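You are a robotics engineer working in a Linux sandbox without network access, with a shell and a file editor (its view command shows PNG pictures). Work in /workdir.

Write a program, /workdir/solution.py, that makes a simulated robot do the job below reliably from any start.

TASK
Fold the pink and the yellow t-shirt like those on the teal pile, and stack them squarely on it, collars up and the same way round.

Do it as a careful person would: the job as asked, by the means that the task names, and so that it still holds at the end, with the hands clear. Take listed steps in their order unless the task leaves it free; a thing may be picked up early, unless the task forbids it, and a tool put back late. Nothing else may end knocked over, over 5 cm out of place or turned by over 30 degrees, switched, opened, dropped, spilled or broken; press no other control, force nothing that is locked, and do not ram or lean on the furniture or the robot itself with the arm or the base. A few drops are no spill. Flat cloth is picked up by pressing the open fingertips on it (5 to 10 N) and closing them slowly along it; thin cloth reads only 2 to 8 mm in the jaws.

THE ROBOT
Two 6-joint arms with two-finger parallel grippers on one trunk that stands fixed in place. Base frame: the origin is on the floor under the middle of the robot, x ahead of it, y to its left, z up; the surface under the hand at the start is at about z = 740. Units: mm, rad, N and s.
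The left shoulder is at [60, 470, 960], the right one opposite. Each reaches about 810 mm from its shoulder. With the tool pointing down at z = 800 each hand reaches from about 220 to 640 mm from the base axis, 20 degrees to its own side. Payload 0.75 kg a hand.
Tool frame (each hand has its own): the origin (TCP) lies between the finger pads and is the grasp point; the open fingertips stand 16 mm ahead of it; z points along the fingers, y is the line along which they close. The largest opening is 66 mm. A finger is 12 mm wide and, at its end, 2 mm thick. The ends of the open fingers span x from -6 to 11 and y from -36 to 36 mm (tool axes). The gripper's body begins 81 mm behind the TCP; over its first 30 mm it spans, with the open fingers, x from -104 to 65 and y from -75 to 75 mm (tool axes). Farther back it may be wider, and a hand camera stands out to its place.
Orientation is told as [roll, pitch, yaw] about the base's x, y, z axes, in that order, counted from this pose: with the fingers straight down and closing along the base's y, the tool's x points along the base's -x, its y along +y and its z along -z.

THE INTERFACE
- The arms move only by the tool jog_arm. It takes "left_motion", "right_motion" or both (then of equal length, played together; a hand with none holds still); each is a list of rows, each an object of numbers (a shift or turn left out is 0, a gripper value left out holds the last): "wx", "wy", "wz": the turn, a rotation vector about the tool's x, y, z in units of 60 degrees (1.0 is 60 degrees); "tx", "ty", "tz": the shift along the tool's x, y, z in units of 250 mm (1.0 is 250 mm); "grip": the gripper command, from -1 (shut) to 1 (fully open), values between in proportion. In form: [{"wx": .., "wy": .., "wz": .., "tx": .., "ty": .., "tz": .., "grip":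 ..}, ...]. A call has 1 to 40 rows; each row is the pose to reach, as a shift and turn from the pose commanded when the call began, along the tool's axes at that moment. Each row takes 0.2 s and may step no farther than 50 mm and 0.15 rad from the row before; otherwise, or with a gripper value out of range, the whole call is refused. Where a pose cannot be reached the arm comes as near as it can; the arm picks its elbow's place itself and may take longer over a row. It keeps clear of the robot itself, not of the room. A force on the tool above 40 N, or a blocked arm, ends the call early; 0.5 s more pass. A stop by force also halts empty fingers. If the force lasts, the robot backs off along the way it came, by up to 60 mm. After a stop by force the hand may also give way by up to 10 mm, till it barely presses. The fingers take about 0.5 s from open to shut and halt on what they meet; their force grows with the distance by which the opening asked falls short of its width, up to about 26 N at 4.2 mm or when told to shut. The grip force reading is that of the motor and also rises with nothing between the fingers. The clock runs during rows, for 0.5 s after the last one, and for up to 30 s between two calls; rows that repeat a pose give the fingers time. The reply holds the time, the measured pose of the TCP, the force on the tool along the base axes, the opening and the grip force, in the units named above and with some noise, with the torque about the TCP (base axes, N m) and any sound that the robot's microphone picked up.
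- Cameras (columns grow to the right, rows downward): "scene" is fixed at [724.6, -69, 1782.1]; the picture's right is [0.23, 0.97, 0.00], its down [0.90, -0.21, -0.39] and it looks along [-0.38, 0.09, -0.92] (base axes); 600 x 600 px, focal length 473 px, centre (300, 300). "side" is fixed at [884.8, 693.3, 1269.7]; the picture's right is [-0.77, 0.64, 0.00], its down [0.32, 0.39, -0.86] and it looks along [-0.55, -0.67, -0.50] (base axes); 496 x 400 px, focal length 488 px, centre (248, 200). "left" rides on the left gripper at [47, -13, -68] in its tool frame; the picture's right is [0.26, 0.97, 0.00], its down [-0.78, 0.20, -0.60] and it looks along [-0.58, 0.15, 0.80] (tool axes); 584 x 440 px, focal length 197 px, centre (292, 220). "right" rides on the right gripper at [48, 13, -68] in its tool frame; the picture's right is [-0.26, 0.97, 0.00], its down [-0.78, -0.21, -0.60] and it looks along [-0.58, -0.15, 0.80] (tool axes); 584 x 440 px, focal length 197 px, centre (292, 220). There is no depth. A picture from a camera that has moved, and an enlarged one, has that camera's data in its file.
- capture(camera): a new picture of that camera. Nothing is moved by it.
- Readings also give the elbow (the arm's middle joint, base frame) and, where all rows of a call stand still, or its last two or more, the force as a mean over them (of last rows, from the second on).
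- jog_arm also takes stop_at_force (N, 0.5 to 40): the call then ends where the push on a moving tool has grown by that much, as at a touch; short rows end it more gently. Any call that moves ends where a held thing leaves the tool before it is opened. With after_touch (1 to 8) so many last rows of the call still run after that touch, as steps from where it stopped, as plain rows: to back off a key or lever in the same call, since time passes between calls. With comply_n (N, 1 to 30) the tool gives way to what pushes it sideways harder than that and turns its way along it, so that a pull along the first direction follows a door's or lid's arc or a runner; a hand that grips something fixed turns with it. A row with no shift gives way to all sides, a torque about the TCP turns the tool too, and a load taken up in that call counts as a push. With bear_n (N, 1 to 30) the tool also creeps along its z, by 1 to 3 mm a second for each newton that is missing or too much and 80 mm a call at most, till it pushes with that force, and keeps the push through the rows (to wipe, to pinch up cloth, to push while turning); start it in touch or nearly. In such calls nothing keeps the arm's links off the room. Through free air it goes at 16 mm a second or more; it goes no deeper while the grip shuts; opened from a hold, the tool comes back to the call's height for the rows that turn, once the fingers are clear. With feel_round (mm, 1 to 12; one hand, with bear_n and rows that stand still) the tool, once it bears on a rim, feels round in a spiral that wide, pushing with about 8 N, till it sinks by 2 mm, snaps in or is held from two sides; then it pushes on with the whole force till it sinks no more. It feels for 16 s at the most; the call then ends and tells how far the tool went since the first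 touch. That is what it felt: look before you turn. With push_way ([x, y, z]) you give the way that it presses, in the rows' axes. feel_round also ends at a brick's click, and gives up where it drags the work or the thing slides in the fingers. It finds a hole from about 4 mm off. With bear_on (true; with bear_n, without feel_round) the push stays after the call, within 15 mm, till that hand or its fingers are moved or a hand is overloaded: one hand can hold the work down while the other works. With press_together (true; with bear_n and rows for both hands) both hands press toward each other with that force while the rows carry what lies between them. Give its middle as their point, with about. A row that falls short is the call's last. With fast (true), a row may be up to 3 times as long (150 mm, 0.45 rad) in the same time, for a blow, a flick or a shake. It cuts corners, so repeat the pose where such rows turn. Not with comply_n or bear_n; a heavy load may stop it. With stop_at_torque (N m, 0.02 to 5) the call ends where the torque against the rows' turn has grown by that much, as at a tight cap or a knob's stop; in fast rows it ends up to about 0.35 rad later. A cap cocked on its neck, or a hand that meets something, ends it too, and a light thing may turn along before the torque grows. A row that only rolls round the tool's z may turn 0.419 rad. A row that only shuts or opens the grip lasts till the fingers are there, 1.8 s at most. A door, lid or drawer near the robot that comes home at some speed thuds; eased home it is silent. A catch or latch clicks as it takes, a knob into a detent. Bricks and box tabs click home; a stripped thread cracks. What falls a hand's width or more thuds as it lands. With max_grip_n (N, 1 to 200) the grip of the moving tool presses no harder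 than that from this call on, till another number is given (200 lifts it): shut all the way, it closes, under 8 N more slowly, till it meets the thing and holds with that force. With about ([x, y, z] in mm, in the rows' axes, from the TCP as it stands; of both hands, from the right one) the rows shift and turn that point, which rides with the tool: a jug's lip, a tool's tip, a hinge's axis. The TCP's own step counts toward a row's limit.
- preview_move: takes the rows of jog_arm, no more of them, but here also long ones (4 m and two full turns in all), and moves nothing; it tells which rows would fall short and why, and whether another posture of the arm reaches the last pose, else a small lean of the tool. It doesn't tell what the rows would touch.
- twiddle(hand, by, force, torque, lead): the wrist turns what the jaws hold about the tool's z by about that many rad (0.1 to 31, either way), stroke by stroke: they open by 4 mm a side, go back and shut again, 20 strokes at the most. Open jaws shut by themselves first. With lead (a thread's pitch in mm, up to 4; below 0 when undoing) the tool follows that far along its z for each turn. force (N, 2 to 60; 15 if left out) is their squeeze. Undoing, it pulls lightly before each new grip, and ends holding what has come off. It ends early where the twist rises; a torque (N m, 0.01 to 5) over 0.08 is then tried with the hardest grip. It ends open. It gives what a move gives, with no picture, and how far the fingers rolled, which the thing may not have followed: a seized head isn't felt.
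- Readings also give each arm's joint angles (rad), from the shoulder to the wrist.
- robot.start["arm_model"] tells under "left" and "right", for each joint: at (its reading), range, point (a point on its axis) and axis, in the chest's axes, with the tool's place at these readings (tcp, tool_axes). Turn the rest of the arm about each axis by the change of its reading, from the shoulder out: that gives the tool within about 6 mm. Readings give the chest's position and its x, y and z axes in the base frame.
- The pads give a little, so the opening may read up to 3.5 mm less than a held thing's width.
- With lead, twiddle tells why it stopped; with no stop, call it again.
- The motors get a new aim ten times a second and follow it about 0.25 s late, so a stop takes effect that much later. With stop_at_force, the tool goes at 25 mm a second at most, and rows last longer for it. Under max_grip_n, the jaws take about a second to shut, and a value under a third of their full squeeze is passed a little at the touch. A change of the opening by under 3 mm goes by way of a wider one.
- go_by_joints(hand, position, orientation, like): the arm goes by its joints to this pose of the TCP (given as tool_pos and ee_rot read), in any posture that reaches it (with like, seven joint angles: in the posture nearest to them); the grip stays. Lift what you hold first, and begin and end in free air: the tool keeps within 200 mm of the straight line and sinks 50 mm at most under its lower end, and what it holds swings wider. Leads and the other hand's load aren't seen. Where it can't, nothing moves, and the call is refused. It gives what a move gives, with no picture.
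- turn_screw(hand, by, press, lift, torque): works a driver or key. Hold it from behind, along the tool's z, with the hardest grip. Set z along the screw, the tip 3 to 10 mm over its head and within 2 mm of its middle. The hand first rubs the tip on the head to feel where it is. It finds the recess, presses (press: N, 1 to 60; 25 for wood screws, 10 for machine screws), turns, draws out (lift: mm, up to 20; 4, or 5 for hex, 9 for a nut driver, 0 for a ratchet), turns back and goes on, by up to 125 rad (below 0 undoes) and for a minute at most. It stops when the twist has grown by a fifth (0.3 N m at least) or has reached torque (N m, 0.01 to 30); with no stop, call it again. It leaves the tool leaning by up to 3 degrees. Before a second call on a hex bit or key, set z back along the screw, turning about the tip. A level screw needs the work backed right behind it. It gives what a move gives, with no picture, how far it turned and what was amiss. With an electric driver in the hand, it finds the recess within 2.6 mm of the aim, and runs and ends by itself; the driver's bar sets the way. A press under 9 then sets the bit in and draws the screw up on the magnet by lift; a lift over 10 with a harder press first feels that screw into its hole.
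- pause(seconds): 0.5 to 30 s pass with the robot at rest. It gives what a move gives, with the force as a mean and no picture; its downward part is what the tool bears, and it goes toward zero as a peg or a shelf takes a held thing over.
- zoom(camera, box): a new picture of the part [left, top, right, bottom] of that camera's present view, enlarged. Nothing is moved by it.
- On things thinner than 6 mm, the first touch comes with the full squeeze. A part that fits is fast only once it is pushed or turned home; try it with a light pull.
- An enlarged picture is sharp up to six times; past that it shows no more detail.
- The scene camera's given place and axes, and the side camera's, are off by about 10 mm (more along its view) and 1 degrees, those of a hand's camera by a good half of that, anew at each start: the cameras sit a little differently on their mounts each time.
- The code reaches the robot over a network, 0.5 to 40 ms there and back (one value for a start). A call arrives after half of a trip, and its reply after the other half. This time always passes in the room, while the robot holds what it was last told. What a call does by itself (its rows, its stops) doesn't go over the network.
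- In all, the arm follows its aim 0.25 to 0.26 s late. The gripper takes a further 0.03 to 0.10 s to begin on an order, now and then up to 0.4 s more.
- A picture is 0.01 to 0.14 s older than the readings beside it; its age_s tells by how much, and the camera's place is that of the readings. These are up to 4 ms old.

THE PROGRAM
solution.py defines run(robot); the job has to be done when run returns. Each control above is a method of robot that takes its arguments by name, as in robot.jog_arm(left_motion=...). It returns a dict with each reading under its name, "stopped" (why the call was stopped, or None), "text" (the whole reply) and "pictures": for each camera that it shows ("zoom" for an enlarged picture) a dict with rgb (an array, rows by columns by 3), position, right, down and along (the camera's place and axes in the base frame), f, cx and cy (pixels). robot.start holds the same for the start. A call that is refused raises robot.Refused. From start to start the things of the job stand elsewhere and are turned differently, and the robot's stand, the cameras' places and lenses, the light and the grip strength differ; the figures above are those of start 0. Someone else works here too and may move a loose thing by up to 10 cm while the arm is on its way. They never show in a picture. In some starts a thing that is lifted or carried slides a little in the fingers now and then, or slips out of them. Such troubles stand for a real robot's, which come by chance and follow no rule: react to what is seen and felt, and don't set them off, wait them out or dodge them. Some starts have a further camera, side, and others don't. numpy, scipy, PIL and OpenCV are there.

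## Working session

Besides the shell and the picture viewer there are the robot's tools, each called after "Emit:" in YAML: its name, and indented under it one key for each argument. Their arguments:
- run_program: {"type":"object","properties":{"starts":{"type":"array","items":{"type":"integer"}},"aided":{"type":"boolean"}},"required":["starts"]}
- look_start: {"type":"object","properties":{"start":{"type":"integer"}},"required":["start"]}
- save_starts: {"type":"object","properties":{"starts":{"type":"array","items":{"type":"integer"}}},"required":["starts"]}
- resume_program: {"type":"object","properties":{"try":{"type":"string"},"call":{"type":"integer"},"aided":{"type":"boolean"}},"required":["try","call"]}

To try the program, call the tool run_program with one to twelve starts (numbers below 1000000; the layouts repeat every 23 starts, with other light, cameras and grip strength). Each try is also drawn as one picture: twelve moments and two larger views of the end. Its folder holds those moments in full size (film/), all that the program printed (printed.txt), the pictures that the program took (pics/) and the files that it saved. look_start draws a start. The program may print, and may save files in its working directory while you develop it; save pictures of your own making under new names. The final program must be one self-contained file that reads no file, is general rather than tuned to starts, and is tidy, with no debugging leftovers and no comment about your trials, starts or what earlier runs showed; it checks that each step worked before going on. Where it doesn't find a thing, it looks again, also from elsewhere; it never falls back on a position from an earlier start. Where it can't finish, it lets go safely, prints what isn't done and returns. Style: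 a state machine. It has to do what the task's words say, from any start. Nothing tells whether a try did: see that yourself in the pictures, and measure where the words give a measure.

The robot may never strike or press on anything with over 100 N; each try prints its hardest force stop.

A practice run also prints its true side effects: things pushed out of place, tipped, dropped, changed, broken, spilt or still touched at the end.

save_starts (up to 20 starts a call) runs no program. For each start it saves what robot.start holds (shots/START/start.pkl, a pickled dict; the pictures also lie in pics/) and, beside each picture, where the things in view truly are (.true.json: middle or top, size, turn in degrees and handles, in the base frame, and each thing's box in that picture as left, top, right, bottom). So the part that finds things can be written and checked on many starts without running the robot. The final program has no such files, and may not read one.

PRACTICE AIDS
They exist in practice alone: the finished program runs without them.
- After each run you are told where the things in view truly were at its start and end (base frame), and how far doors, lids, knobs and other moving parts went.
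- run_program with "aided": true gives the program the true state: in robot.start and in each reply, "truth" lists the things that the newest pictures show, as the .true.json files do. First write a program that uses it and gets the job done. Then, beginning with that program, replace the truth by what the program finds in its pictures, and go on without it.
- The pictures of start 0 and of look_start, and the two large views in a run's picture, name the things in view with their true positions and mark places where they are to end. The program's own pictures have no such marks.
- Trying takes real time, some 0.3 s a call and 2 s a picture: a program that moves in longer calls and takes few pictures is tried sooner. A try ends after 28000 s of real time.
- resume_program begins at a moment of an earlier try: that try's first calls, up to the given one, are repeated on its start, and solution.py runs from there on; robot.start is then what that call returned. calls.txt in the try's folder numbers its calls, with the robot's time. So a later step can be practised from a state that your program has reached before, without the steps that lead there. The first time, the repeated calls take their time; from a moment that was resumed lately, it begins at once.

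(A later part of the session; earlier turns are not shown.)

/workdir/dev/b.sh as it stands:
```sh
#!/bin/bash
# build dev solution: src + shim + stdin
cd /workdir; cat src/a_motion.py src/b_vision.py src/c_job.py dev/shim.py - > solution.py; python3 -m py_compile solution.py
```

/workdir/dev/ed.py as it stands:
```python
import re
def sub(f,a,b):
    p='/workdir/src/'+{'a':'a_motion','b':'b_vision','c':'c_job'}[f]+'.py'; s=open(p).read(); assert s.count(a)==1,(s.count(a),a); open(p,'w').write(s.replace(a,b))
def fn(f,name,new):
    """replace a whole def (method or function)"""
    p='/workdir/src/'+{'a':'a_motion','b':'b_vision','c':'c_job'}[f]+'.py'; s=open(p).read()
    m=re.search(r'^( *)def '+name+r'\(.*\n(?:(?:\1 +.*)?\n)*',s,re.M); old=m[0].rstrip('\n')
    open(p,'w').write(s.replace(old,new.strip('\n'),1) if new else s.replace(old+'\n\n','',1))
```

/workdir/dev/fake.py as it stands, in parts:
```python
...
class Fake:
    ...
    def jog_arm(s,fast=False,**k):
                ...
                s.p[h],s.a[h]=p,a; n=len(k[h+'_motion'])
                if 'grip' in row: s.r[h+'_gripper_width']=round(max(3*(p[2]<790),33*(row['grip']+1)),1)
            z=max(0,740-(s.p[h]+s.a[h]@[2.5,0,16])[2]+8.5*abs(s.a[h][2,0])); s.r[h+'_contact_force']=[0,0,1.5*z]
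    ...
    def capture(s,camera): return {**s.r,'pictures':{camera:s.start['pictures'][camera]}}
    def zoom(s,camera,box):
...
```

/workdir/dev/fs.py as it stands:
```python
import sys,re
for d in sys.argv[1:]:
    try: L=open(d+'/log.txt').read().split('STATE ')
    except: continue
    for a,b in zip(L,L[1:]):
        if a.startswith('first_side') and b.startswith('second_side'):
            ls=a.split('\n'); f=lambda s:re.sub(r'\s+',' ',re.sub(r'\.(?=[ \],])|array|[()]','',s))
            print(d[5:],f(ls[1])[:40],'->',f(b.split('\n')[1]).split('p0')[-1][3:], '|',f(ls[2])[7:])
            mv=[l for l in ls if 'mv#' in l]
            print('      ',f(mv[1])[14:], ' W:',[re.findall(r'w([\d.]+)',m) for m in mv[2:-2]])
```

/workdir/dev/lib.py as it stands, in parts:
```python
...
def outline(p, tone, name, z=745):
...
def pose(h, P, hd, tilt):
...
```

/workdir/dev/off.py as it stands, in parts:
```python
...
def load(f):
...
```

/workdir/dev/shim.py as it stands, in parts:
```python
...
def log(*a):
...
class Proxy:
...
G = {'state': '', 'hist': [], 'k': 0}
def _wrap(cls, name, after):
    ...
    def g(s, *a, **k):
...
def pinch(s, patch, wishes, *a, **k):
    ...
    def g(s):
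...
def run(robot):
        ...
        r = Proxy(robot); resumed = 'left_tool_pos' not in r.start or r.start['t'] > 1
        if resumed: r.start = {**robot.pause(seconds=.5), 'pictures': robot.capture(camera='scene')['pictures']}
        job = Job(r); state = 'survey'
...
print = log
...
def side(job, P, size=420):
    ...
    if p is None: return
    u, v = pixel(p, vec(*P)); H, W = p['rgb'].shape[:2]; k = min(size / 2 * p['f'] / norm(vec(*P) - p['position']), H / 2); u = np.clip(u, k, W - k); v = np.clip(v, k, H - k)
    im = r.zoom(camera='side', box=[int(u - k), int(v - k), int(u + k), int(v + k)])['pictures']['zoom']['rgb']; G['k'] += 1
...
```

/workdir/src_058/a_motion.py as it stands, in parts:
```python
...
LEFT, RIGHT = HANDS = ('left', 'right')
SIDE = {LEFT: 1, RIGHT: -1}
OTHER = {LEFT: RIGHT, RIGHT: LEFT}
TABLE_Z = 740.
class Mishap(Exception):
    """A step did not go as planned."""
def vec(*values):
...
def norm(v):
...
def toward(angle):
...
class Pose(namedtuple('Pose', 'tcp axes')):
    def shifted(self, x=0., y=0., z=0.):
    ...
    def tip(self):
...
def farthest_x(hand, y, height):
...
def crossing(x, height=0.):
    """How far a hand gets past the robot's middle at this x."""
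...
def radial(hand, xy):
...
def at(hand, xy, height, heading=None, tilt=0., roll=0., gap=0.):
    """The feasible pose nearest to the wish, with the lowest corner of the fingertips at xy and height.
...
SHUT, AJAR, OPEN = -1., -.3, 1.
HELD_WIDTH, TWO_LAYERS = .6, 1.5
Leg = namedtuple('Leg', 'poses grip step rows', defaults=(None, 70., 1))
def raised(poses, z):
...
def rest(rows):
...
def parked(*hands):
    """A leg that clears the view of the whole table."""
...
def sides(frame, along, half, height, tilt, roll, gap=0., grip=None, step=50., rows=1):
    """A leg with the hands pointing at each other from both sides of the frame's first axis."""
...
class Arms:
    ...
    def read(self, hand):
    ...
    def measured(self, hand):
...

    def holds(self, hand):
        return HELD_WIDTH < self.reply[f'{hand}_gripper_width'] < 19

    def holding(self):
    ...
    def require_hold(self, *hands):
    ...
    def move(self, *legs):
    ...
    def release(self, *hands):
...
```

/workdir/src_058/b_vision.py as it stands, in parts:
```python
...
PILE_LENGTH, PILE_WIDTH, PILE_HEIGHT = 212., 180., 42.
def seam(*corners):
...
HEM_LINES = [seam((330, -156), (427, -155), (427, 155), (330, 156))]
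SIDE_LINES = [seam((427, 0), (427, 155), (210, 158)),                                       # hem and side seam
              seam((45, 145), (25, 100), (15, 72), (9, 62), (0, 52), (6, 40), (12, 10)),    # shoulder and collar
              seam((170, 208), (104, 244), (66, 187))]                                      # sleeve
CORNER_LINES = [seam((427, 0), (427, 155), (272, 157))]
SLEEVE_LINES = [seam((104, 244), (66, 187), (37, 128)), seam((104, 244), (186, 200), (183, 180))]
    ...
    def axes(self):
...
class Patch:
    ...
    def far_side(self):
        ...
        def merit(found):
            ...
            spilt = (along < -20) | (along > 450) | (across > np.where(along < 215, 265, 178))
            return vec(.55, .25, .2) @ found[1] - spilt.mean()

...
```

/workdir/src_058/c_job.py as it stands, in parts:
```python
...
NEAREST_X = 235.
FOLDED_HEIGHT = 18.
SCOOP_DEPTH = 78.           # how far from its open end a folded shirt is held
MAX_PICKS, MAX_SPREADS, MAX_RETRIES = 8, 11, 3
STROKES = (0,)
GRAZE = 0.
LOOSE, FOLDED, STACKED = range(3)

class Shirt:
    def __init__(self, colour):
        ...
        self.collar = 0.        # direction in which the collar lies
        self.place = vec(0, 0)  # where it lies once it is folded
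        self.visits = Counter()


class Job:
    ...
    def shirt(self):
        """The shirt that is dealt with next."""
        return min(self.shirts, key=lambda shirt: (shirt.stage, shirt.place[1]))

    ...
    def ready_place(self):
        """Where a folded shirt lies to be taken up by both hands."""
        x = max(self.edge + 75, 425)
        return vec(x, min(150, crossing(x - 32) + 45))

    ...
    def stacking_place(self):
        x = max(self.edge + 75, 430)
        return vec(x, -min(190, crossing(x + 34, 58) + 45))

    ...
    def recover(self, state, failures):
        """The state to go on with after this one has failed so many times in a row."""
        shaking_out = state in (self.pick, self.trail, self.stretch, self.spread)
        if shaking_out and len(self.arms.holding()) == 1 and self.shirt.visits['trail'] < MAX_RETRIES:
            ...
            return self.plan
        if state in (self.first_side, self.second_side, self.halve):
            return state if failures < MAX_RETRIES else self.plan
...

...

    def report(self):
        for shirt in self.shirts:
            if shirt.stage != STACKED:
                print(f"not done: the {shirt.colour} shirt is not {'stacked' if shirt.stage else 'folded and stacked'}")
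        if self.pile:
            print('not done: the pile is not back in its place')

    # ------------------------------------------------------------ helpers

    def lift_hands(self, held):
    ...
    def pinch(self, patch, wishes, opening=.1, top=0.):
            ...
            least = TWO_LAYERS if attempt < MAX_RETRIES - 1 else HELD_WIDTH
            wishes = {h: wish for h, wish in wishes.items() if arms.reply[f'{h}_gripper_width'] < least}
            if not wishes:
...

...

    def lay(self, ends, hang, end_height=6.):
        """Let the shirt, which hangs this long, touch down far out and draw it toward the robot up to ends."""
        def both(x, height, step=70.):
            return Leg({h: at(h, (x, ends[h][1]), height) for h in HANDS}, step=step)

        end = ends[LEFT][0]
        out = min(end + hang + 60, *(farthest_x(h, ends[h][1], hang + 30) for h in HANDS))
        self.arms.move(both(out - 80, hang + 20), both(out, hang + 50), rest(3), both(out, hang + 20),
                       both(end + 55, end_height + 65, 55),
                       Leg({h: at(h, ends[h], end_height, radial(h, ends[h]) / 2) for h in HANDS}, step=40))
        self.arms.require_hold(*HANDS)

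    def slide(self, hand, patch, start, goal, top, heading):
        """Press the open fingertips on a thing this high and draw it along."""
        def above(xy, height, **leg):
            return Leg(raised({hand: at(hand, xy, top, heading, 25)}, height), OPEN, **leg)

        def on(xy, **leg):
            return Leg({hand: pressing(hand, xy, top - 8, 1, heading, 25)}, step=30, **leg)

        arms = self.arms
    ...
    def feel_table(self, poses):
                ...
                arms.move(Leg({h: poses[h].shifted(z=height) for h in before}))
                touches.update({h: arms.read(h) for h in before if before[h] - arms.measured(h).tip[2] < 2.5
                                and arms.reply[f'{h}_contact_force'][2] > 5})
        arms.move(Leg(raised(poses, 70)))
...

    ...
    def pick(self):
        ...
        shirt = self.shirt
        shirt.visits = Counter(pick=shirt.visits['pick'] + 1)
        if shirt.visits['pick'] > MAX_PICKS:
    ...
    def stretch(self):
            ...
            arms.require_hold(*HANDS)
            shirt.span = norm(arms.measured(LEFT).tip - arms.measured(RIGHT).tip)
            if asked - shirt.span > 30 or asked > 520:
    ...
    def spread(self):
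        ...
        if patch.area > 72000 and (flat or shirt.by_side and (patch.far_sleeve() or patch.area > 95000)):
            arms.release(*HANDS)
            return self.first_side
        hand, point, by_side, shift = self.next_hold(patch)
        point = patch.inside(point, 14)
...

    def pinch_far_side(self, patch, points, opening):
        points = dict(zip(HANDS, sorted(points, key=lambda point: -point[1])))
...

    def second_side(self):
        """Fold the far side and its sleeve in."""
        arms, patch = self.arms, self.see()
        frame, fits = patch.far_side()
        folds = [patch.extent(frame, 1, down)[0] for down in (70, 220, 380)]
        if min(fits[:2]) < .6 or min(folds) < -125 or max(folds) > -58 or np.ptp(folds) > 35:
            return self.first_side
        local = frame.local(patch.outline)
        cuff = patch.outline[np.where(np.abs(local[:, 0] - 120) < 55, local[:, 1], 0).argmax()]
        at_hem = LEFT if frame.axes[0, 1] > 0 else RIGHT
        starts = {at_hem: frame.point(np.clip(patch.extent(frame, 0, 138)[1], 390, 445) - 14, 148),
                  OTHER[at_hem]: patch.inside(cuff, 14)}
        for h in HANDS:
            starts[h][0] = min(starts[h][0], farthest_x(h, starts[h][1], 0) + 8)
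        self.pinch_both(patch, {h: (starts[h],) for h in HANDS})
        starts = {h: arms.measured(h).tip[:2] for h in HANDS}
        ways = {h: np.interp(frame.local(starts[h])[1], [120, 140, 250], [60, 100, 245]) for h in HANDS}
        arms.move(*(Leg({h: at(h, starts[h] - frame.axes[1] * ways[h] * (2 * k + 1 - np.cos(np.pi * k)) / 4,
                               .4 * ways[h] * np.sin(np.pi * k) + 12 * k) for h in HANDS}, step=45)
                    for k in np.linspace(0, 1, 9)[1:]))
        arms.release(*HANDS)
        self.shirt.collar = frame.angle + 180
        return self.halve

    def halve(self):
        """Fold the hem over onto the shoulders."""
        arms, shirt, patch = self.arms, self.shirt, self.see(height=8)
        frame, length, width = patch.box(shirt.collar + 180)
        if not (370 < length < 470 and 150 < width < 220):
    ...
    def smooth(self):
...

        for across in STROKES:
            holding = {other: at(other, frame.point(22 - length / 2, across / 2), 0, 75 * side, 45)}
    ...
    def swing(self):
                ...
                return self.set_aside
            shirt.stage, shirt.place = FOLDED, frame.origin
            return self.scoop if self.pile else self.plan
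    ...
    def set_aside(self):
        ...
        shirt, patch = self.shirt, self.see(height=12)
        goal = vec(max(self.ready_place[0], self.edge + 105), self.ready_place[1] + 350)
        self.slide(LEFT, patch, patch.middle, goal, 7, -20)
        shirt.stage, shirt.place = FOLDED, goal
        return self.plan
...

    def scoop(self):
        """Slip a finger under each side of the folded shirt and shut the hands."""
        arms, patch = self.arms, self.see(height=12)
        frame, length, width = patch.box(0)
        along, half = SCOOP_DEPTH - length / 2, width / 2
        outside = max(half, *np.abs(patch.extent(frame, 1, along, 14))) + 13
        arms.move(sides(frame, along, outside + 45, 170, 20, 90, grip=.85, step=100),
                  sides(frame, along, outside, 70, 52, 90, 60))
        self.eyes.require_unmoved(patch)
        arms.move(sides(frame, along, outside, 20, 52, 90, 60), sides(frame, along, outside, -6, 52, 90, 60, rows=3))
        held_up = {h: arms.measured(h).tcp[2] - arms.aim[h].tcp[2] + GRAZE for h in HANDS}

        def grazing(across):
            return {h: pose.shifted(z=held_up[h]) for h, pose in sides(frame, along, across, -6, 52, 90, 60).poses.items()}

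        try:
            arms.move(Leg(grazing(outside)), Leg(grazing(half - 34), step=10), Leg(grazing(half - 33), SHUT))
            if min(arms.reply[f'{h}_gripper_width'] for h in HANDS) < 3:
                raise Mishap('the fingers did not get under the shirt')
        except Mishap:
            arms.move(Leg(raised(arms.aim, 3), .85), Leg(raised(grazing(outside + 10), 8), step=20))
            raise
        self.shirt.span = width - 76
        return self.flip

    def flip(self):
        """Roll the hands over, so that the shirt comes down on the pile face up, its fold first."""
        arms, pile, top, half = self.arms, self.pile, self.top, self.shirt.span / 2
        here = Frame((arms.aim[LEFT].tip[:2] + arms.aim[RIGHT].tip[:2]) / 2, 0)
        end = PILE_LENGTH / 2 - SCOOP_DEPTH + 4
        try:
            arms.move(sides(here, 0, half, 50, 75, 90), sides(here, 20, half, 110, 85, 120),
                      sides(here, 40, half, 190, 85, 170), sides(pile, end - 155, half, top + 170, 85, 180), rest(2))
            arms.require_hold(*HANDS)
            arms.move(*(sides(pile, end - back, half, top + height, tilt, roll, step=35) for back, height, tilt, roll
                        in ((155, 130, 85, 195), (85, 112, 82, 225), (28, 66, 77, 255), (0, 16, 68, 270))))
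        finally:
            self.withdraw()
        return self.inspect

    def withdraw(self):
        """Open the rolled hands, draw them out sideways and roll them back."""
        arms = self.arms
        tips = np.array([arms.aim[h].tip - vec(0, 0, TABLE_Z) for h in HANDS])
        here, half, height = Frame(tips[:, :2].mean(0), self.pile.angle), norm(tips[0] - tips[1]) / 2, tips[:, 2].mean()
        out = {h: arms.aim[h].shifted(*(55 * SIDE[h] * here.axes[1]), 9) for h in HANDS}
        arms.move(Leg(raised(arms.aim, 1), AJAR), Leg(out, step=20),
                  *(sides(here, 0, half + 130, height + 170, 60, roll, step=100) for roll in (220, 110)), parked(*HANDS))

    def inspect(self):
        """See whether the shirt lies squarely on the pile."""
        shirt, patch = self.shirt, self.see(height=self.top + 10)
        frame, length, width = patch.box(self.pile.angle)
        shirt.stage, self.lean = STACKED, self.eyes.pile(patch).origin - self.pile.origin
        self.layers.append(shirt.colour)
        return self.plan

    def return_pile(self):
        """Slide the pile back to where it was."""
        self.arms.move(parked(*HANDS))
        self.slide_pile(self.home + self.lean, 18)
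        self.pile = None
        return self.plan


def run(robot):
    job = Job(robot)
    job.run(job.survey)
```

```bash
cd /workdir && python3 - <<'E'
exec(open('dev/ed.py').read())
sub('b','''SIDE_LINES = [seam((427, 0), (427, 155), (210, 158)),                                       # hem and side seam
              seam((45, 145), (25, 100), (15, 72), (9, 62), (0, 52), (6, 40), (12, 10)),    # shoulder and collar
              seam((170, 208), (104, 244), (66, 187))]                                      # sleeve
''','''SIDE_LINES = [seam((427, 0), (427, 155), (210, 158)),                                       # hem and side seam
              seam((45, 145), (25, 100), (15, 72), (9, 62), (0, 52), (6, 40), (12, 10))]    # shoulder and collar
''')
sub('b','vec(.55, .25, .2) @ found[1]','vec(.65, .35) @ found[1]')
sub('a','''    def holds(self, hand):
        return HELD_WIDTH < self.reply[f'{hand}_gripper_width'] < 19
''','''    def lag(self, hand):
        return self.measured(hand).tcp - self.aim[hand].tcp

    def span(self):
        return norm(self.measured(LEFT).tip - self.measured(RIGHT).tip)

    def support(self, hand):
        return self.reply[f'{hand}_contact_force'][2]

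    def opening(self, hand):
        return self.reply[f'{hand}_gripper_width']

    def holds(self, hand):
        return HELD_WIDTH < self.opening(hand) < 19
''')
sub('a','HELD_WIDTH, TWO_LAYERS = .6, 1.5','HELD_WIDTH, TWO_LAYERS, BOTH_HALVES = .6, 1.5, 5.4')
sub('c','''FOLDED_HEIGHT = 18.
SCOOP_DEPTH = 78.  ''','''FOLDED_HEIGHT = 21.
SCOOP_DEPTH = 48.  ''')
sub('c','''STROKES = (0,)
GRAZE = 0.
''','''SLIDE_STEP = 30
''')
sub('c','for across in STROKES:','for across in -42, 42:')
sub('c','step=30, **leg)','step=SLIDE_STEP, **leg)')
sub('c',"if arms.reply[f'{h}_gripper_width'] < least}","if arms.opening(h) < least}")
sub('c','''touches.update({h: arms.read(h) for h in before if before[h] - arms.measured(h).tip[2] < 2.5
                                and arms.reply[f'{h}_contact_force'][2] > 5})''','''touches.update({h: arms.read(h) for h in before
                                if before[h] - arms.measured(h).tip[2] < 2.5 and arms.support(h) > 5})''')
sub('c','shirt.span = norm(arms.measured(LEFT).tip - arms.measured(RIGHT).tip)','shirt.span = arms.span()')
sub('c','''        self.place = vec(0, 0)  # where it lies once it is folded
''','''        self.box = None         # its outline once it is folded
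        self.set_aside = False
''')
sub('c','(shirt.stage, shirt.place[1])','(shirt.stage, shirt.set_aside)')
sub('c','shirt.stage, shirt.place = FOLDED, frame.origin','shirt.stage, shirt.set_aside = FOLDED, False')
sub('c','shirt.stage, shirt.place = FOLDED, goal','shirt.stage, shirt.set_aside = FOLDED, True')
sub('c','''        x = max(self.edge + 75, 425)
        return vec(x, min(150, crossing(x - 32) + 45))''','''        x = max(self.edge + 92, 435)
        return vec(x, min(165, crossing(x - 58) + 42))''')
sub('c','''        x = max(self.edge + 75, 430)
        return vec(x, -min(190, crossing(x + 34, 58) + 45))''','''        x = max(self.edge + 70, 430)
        return vec(x, -min(195, crossing(x + 52, 58) + 55))''')
sub('c','goal = vec(max(self.ready_place[0], self.edge + 105), self.ready_place[1] + 350)','goal = vec(max(425, self.edge + 105), 500)')
sub('c','shaking_out = state in (self.pick, self.trail, self.stretch, self.spread)','shaking_out = state in (self.pick, self.trail, self.stretch, self.spread, self.first_side)')
sub('c','if state in (self.first_side, self.second_side, self.halve):','if state in (self.turn_over, self.second_side, self.halve):')
sub('c','''            arms.release(*HANDS)
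            return self.first_side
        hand, point''','''            arms.release(*HANDS)
            return self.turn_over
        hand, point''')
fn('c','lay','''
    def lay(self, ends, hang, end_height=6.):
        """Let the shirt, which hangs this long, touch down far out and draw it toward the robot up to ends."""
        def both(ahead, height, step=70.):
            return Leg({h: at(h, ends[h] + vec(ahead, 0), height) for h in HANDS}, step=step)

        out = min(hang + 60, *(farthest_x(h, ends[h][1], hang + 30) - ends[h][0] for h in HANDS))
        self.arms.move(both(out - 80, hang + 20), both(out, hang + 50), rest(3), both(out, hang + 20),
                       both(55, end_height + 65, 55),
                       Leg({h: at(h, ends[h], end_height, radial(h, ends[h]) / 2) for h in HANDS}, step=40))
        self.arms.require_hold(*HANDS)

    def fold_over(self, ways, outward=1.):
        """Carry what the hands hold over in an arc; outward is how far the fingers point away from the shoulder."""
        def arc(hand, k):
            xy = self.arms.measured(hand).tip[:2] + ways[hand] * (2 * k + 1 - np.cos(np.pi * k)) / 4
            return at(hand, xy, .4 * norm(ways[hand]) * np.sin(np.pi * k) + 12 * k, outward * radial(hand, xy))

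        self.arms.move(*(Leg({h: arc(h, k) for h in ways}, step=45) for k in np.linspace(0, 1, 9)[1:]))
''')
fn('c','pinch_far_side','')
fn('c','first_side','''
    def turn_over(self):
        """Take the shirt by its far side, to turn it until it lies flat and face up, and then once more."""
        shirt, patch = self.shirt, self.see()
        (frame, fits), sleeve = patch.far_side(), patch.far_sleeve()
        shirt.visits['turn'] += 1
        ready = min(fits) > .75 and patch.area > 100000 and patch.print_share(frame, (75, 215), (-25, 60)) > .02
        if min(fits) < .6:
            frame = sleeve
        if frame is None or patch.area < 65000 or shirt.visits['turn'] > MAX_TURNS:
            return self.plan
        shoulder = (np.clip(patch.extent(frame, 0, 108)[0], 15, 70) + 14, 108) if ready else (50, 132)
        points = frame.point(*shoulder), patch.outline[frame.local(patch.outline).sum(1).argmax()]
        points = dict(zip(HANDS, sorted(points, key=lambda point: -point[1])))
        self.pinch_both(patch, {h: (points[h], radial(h, points[h]) / 3) for h in HANDS}, .15)
        shirt.by_side, shirt.shift, shirt.collar = True, 20 * np.sign(frame.axes[0, 1]), frame.angle + 180
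        return self.first_side if ready else self.stretch

    def first_side(self):
        """Lay the shirt face down with the near sleeve on top, and fold the near hem corner in."""
        arms, at_hem = self.arms, RIGHT if toward(self.shirt.collar)[1] > 0 else LEFT
        y, half = np.interp(self.near, [300, 440], [-20, -90]) * SIDE[at_hem], arms.span() / 2 - 4
        arms.move(Leg(raised(arms.aim, 60)))
        arms.require_hold(*HANDS)
        self.lay({h: vec(self.laying_x(5 if h == at_hem else 45), y + SIDE[h] * half) for h in HANDS}, 350)
        frame, fits = self.see().far_side()
        if fits[0] > .6:
            flap = np.clip(-frame.local(arms.measured(at_hem).tip[:2])[1] - 92, 30, 65)
            self.fold_over({at_hem: 2 * flap * frame.axes[1]}, .5)
        arms.release(*HANDS)
        return self.second_side
''')
fn('c','second_side','''
    def second_side(self):
        """Fold the far side and its sleeve in, until the shirt is as wide as the pile."""
        arms, shirt, patch = self.arms, self.shirt, self.see()
        frame, fits = patch.far_side()
        folds = vec(*(patch.extent(frame, 1, down)[0] for down in (90, 250, 370)))
        local = frame.local(patch.outline)
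        cuff = patch.outline[np.where(np.abs(local[:, 0] - 120) < 55, local[:, 1], 0).argmax()]
        tucked = frame.local(cuff)[1] < 180 and shirt.visits['turn'] < 4
        if min(fits) < .6 or folds.min() < -122 or folds.max() > -60 or np.ptp(folds) > 35 or tucked:
            return self.turn_over
        at_hem = LEFT if frame.axes[0, 1] > 0 else RIGHT
        starts = {at_hem: frame.point(np.clip(patch.extent(frame, 0, 138)[1], 390, 445) - 14, 148),
                  OTHER[at_hem]: patch.inside(cuff, 14)}
        for h in HANDS:
            starts[h][0] = min(starts[h][0], farthest_x(h, starts[h][1], 0) + 8)
        self.pinch_both(patch, {h: (starts[h],) for h in HANDS})
        held = {h: frame.local(arms.measured(h).tip[:2])[1] for h in HANDS}
        self.fold_over({h: -np.interp(held[h], [120, 140, 250], [50, 75, 210]) * frame.axes[1] for h in HANDS})
        for _ in range(2):
            strip = self.see()
            goals = np.clip(folds + PILE_WIDTH, 78, 106) + np.clip(strip.extent(frame, 1, 250)[0] - folds[1], -40, 0)
            spare = {at_hem: strip.extent(frame, 1, 370)[1] - goals[2], OTHER[at_hem]: strip.extent(frame, 1, 90)[1] - goals[0]}
            arms.move(Leg({h: arms.aim[h].shifted(*-np.clip(1.7 * spare[h], 0, 30) * frame.axes[1]) for h in HANDS}, step=15))
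        arms.release(*HANDS)
        shirt.collar = frame.angle + 180
        return self.halve
''')
sub('c','MAX_PICKS, MAX_SPREADS, MAX_RETRIES = 8, 11, 3','MAX_PICKS, MAX_SPREADS, MAX_TURNS, MAX_RETRIES = 8, 11, 6, 3')
fn('c','scoop','''
    def scoop(self):
        """Slip a finger under each side of the folded shirt and shut the hands."""
        arms, shirt, patch = self.arms, self.shirt, self.see(height=12)
        frame, length, width = shirt.box = patch.box(0)
        shirt.visits['scoop'] += 1
        along, inside = SCOOP_DEPTH - length / 2, width / 2 - 36
        across = outside = max(width / 2, *np.abs(patch.extent(frame, 1, along, 14))) + 13
        arms.move(sides(frame, along, outside + 45, 170, 20, 90, grip=.85, step=100),
                  sides(frame, along, outside, 70, 52, 90, 60))
        self.eyes.require_unmoved(patch)
        arms.move(sides(frame, along, outside, 20, 52, 90, 60), sides(frame, along, outside, -7, 52, 90, 60, rows=3))
        eased = {h: np.clip((arms.support(h) - 9) / 2, -3, arms.lag(h)[2] - 3) for h in HANDS}

        def grazing(half):
            return {h: pose.shifted(z=eased[h]) for h, pose in sides(frame, along, half, -7, 52, 90, 60).poses.items()}

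        try:
            for _ in range(14):
                arms.move(Leg(grazing(across), step=10))
                stuck = [h for h in HANDS if norm(arms.lag(h)[:2]) > 11]
                eased.update({h: eased[h] + 1.5 for h in stuck})
                if not stuck and across == inside:
                    break
                across = across if stuck else max(inside, across - 13)
            arms.move(Leg(grazing(across + 1), SHUT))
            if min(map(arms.opening, HANDS)) < (BOTH_HALVES if shirt.visits['scoop'] < MAX_RETRIES else TWO_LAYERS):
                raise Mishap('the fingers did not get under the shirt')
        except Mishap:
            arms.move(Leg(raised(arms.aim, 4), .85), Leg(raised(grazing(outside + 10), 8), step=20))
            raise
        return self.flip
''')
fn('c','flip','''
    def flip(self):
        """Draw the shirt taut and roll the hands over, so that it comes down on the pile face up, its fold first."""
        arms, pile, top, (frame, length, width) = self.arms, self.pile, self.top, self.shirt.box
        start, hang = SCOOP_DEPTH - length / 2, length - SCOOP_DEPTH
        end = length / 2 - SCOOP_DEPTH - 3
        try:
            for half in width / 2 - vec(32, 23, 14, 6):
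                arms.move(sides(frame, start, half, 45, 72, 90, step=20))
                if 2 * half - arms.span() > 15:
                    break
            half = arms.span() / 2 + 2
            arms.move(sides(frame, start + 30, half, 120, 85, 120), sides(frame, start + 60, half, top + hang + 30, 85, 170),
                      sides(pile, end - hang - 18, half, top + hang + 36, 85, 180), rest(2))
            arms.require_hold(*HANDS)
            skew = (arms.lag(LEFT) - arms.lag(RIGHT)) * vec(.5, 0, .5)
            legs = [sides(pile, end - back, half, top + height, tilt, roll) for back, height, tilt, roll in
                    ((hang + 18, hang - 4, 85, 195), (.63 * hang, .82 * hang, 82, 225), (.21 * hang, .46 * hang, 77, 255),
                     (0, 17, 70, 270))]
            arms.move(*(Leg({h: leg.poses[h].shifted(*-SIDE[h] * skew) for h in HANDS}, step=35) for leg in legs))
        finally:
            self.withdraw()
        return self.inspect
''')
fn('c','withdraw','''
    def withdraw(self):
        """Draw the rolled hands out sideways, each while the other holds the shirt in place, and roll them back."""
        arms, held = self.arms, dict(self.arms.aim)
        middle = (held[LEFT].tip + held[RIGHT].tip) / 2
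        here = Frame(middle[:2], self.pile.angle)

        def off(hand, outward, up):
            return {hand: held[hand].shifted(*outward * SIDE[hand] * here.axes[1], up)}

        arms.move(Leg(off(LEFT, 0, 1), AJAR), Leg(off(LEFT, 60, 9), step=20), Leg(off(LEFT, 60, 50)),
                  Leg(off(LEFT, -5, 50), SHUT), Leg(off(LEFT, -5, -13), step=25),
                  Leg(off(RIGHT, 0, 1), AJAR, rows=3), Leg(off(RIGHT, 60, 9), step=20),
                  Leg({**off(LEFT, 5, 60), **off(RIGHT, 75, 60)}),
                  *(sides(here, 0, 190, middle[2] - TABLE_Z + 170, 60, roll, step=100) for roll in (220, 110)), parked(*HANDS))
''')
E
python3 -c "
import json,glob
for f in glob.glob('/workdir/shots/22/pics/*.true.json')[:4]:
    print(f, str(json.load(open(f)))[:420])
"
```

```text
/workdir/shots/22/pics/000_side.true.json {'time_s': 0.0, 'things': [{'name': 'pink t-shirt', 'centre': [328.0, 230.0, 766.0], 'corners': [[210.0, 232.0, 745.0], [290.0, 137.0, 771.0], [449.0, 170.0, 747.0], [329.0, 344.0, 748.0]], 'top_z': 813.0, 'own_corners': [[346.0, 229.0, 741.0], [297.0, 274.0, 741.0], [266.0, 302.0, 745.0], [412.0, 177.0, 741.0]], 'lies_open': 0.24, 'neck': [295.0, 340.0, 741.0], 'box': [326, 268, 453, 334]}, {'name': 'yellow t-shirt'
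/workdir/shots/22/pics/000_scene.true.json {'time_s': 0.0, 'things': [{'name': 'pink t-shirt', 'centre': [328.0, 230.0, 766.0], 'corners': [[210.0, 232.0, 745.0], [290.0, 137.0, 771.0], [449.0, 170.0, 747.0], [329.0, 344.0, 748.0]], 'top_z': 813.0, 'own_corners': [[346.0, 229.0, 741.0], [297.0, 274.0, 741.0], [266.0, 302.0, 745.0], [412.0, 177.0, 741.0]], 'lies_open': 0.24, 'neck': [295.0, 340.0, 741.0], 'box': [39, 253, 149, 382]}, {'name': 'yellow t-shirt',
/workdir/shots/22/pics/000_right.true.json {'time_s': 0.0, 'things': [{'name': 'pink t-shirt', 'centre': [328.0, 230.0, 766.0], 'corners': [[210.0, 232.0, 745.0], [290.0, 137.0, 771.0], [449.0, 170.0, 747.0], [329.0, 344.0, 748.0]], 'top_z': 813.0, 'own_corners': [[346.0, 229.0, 741.0], [297.0, 274.0, 741.0], [266.0, 302.0, 745.0], [412.0, 177.0, 741.0]], 'lies_open': 0.24, 'neck': [295.0, 340.0, 741.0], 'box': [544, 0, 584, 89]}, {'name': 'yellow t-shirt', '
/workdir/shots/22/pics/000_left.true.json {'time_s': 0.0, 'things': [{'name': 'pink t-shirt', 'centre': [328.0, 230.0, 766.0], 'corners': [[210.0, 232.0, 745.0], [290.0, 137.0, 771.0], [449.0, 170.0, 747.0], [329.0, 344.0, 748.0]], 'top_z': 813.0, 'own_corners': [[346.0, 229.0, 741.0], [297.0, 274.0, 741.0], [266.0, 302.0, 745.0], [412.0, 177.0, 741.0]], 'lies_open': 0.24, 'neck': [295.0, 340.0, 741.0], 'box': [335, 57, 506, 209]}, {'name': 'yellow t-shirt',
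```

```bash
cd /workdir && python3 - <<'E'
exec(open('dev/ed.py').read())
sub('c','Leg(off(LEFT, 0, 1), AJAR), ','Leg(off(LEFT, 0, 1), AJAR, rows=3), ')
sub('c',"shirt.visits = Counter(pick=shirt.visits['pick'] + 1)","shirt.visits = Counter(pick=shirt.visits['pick'] + 1, flip=shirt.visits['flip'])")
sub('c','''        self.set_aside = False
''','''        self.set_aside = False
        self.tidy = False
''')
fn('c','inspect','''
    def inspect(self):
        """See whether the shirt lies folded and face up, squarely on the pile."""
        shirt, pile, patch = self.shirt, self.pile, self.see(height=self.top + 15)
        frame, length, width = patch.box(pile.angle)
        shirt.visits['flip'] += 1
        shirt.tidy = (norm(frame.origin - pile.origin) < 32 and abs(frame.angle - pile.angle) < 13
                      and 172 < length < 245 and 150 < width < 215 and patch.print_share(frame, (-90, 30), (-45, 45)) > .03)
        if not shirt.tidy and shirt.visits['flip'] < MAX_RETRIES:
            return self.unstack
        shirt.stage, self.lean = STACKED, frame.origin - pile.origin
        self.layers.append(shirt.colour)
        return self.plan

    def unstack(self):
        """Take a shirt that came down badly off the pile, to fold it anew."""
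        patch = self.see(height=self.top)
        point = patch.inside(self.pile.point(-20, 40), 20)
        if np.abs(self.pile.local(point)).max() < PILE_WIDTH / 2:
            self.pinch(patch, {RIGHT: (point,)}, top=self.top + 4)
            self.arms.move(Leg({RIGHT: at(RIGHT, point, self.top + 480)}))
            self.put_down()
        self.shirt.stage = LOOSE
        return self.plan
''')
fn('c','report','''
    def report(self):
        for shirt in self.shirts:
            if shirt.stage != STACKED or not shirt.tidy:
                lack = ('folded and stacked', 'stacked', 'lying squarely on the pile')[shirt.stage]
                print(f'not done: the {shirt.colour} shirt is not {lack}')
        if self.pile:
            print('not done: the pile is not back in its place')
''')
E
cat >> dev/shim.py <<'E'
def truth(job, tag):
    T = job.arms.robot.truth or []
    T = T.get('things', T) if isinstance(T, dict) else T
    log('  true', tag, *[t['name'].replace('folded ', '')[0] + str(vec(*t['centre']) - [0, 0, 740]) + (f"top{t['top_z']-740:.0f}" if 'neck' in t else '') for t in T if 'shirt' in t['name'] and ('teal' in t['name'] or t['centre'][2] > 775)])
def final_view(job):
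    r = job.arms.robot; xy = job.home - 230 * toward(radial(RIGHT, job.home))
    job.arms.move(Leg({RIGHT: at(RIGHT, xy, 300)}, OPEN, step=120), rest(2))
    p = r.capture(camera='right')['pictures']['right']; truth(job, 'end'); P = vec(*job.home, 800)
    u, v = pixel(p, P); H, W = p['rgb'].shape[:2]; k = 190 * p['f'] / norm(P - p['position']); u = np.clip(u, k, W - k); v = np.clip(v, k, H - k)
    im = r.zoom(camera='right', box=[int(u - k), int(v - k), int(u + k), int(v + k)])['pictures']['zoom']['rgb']; G['k'] += 1
    cv2.imwrite(f"v{G['k']:02d}_{r.n}_final.jpg", cv2.resize(im[..., ::-1], (340, 340), interpolation=cv2.INTER_AREA))
_wrap(Patch, 'print_share', lambda s, o, f, a, b: a[0] < 0 and log(f'  print {o:.2f}'))
E
cat > dev/h2.py <<'E'
def STOP(job,name):
    global SLIDE_STEP
    if name=='make_room': G['var']=int(abs(job.eyes.error[0])*1000)
    if name=='return_pile': SLIDE_STEP=(30,70)[G.get('var',0)%2]; log('  var',SLIDE_STEP)
    if name=='plan': SLIDE_STEP=30
    if name=='flip': side(job,(*job.ready_place,780))
    if name=='inspect': side(job,(*job.pile.origin,790),330); truth(job,'')
    if name=='report' and job.home is not None: final_view(job)
    return job.arms.robot.t>(330 if name=='pick' else 380 if name in('trail','stretch') else 520)
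E
cat > dev/h_fold.py <<'E'
def STOP(job,name):
    return job.arms.robot.t>500
def SETUP(job):
    job.survey(); fs=sorted(glob.glob('/workdir/runs/058_start109/v*.pkl')); g=lambda k:[f for f in fs if k in f]
    fs=g('first_side')+g('second_side')*2+g('halve')[:1]*2+g('halve')+g('smooth')+g('swing')[:2]; look=Eyes.look
    def fake(s,colour,height=4.):
        if not fs: raise SystemExit
        d=pickle.load(open(fs.pop(0),'rb')); p=d['picture']; p['rgb']=cv2.imdecode(d['png'],1); k=s.tone,s.brightness; s.tone,s.brightness=d['tone'],d['brightness']
        o=s.patch(p,d['colour'],d['height']); s.tone,s.brightness=k; return o
    Eyes.look=fake; Eyes.require_unmoved=lambda s,p:0
    return 'turn_over'
E
cat > dev/smoke.sh <<'E'
#!/bin/bash
cd /workdir
for t in "fold 1" "smoke 1" "end 3" "end 1"; do set -- $t; dev/b.sh < dev/h_$1.py && python3 dev/fake.py $2; grep -A14 Traceback /tmp/fake/log.txt; echo "$t: $(grep -E '^STATE' /tmp/fake/log.txt | cut -d' ' -f2 | awk '!s[$0]++' | tr '\n' ' ')"; grep -E '^[a-z_]+: ' /tmp/fake/log.txt | cut -c1-90 | sort -u; done
E
chmod +x dev/smoke.sh; sed -i 's/max(3\*(p\[2\]<790)/max(6*(p[2]<815)/' dev/fake.py; dev/smoke.sh
```

```text
fold 1: survey turn_over first_side second_side halve smooth swing set_aside 
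smoke 1: survey plan pick trail stretch spread turn_over report 
spread: no side of the shirt was found
trail: the trailing end is out of reach
end 3: survey fetch_pile set_aside swing plan bring scoop flip inspect unstack return_pile pick trail report 
trail: the trailing end is out of reach
end 1: survey fetch_pile set_aside swing plan bring scoop flip inspect unstack return_pile pick trail 
trail: the trailing end is out of reach
```

```bash
cd /workdir && dev/b.sh < dev/h2.py
```

```text
(no output)
```

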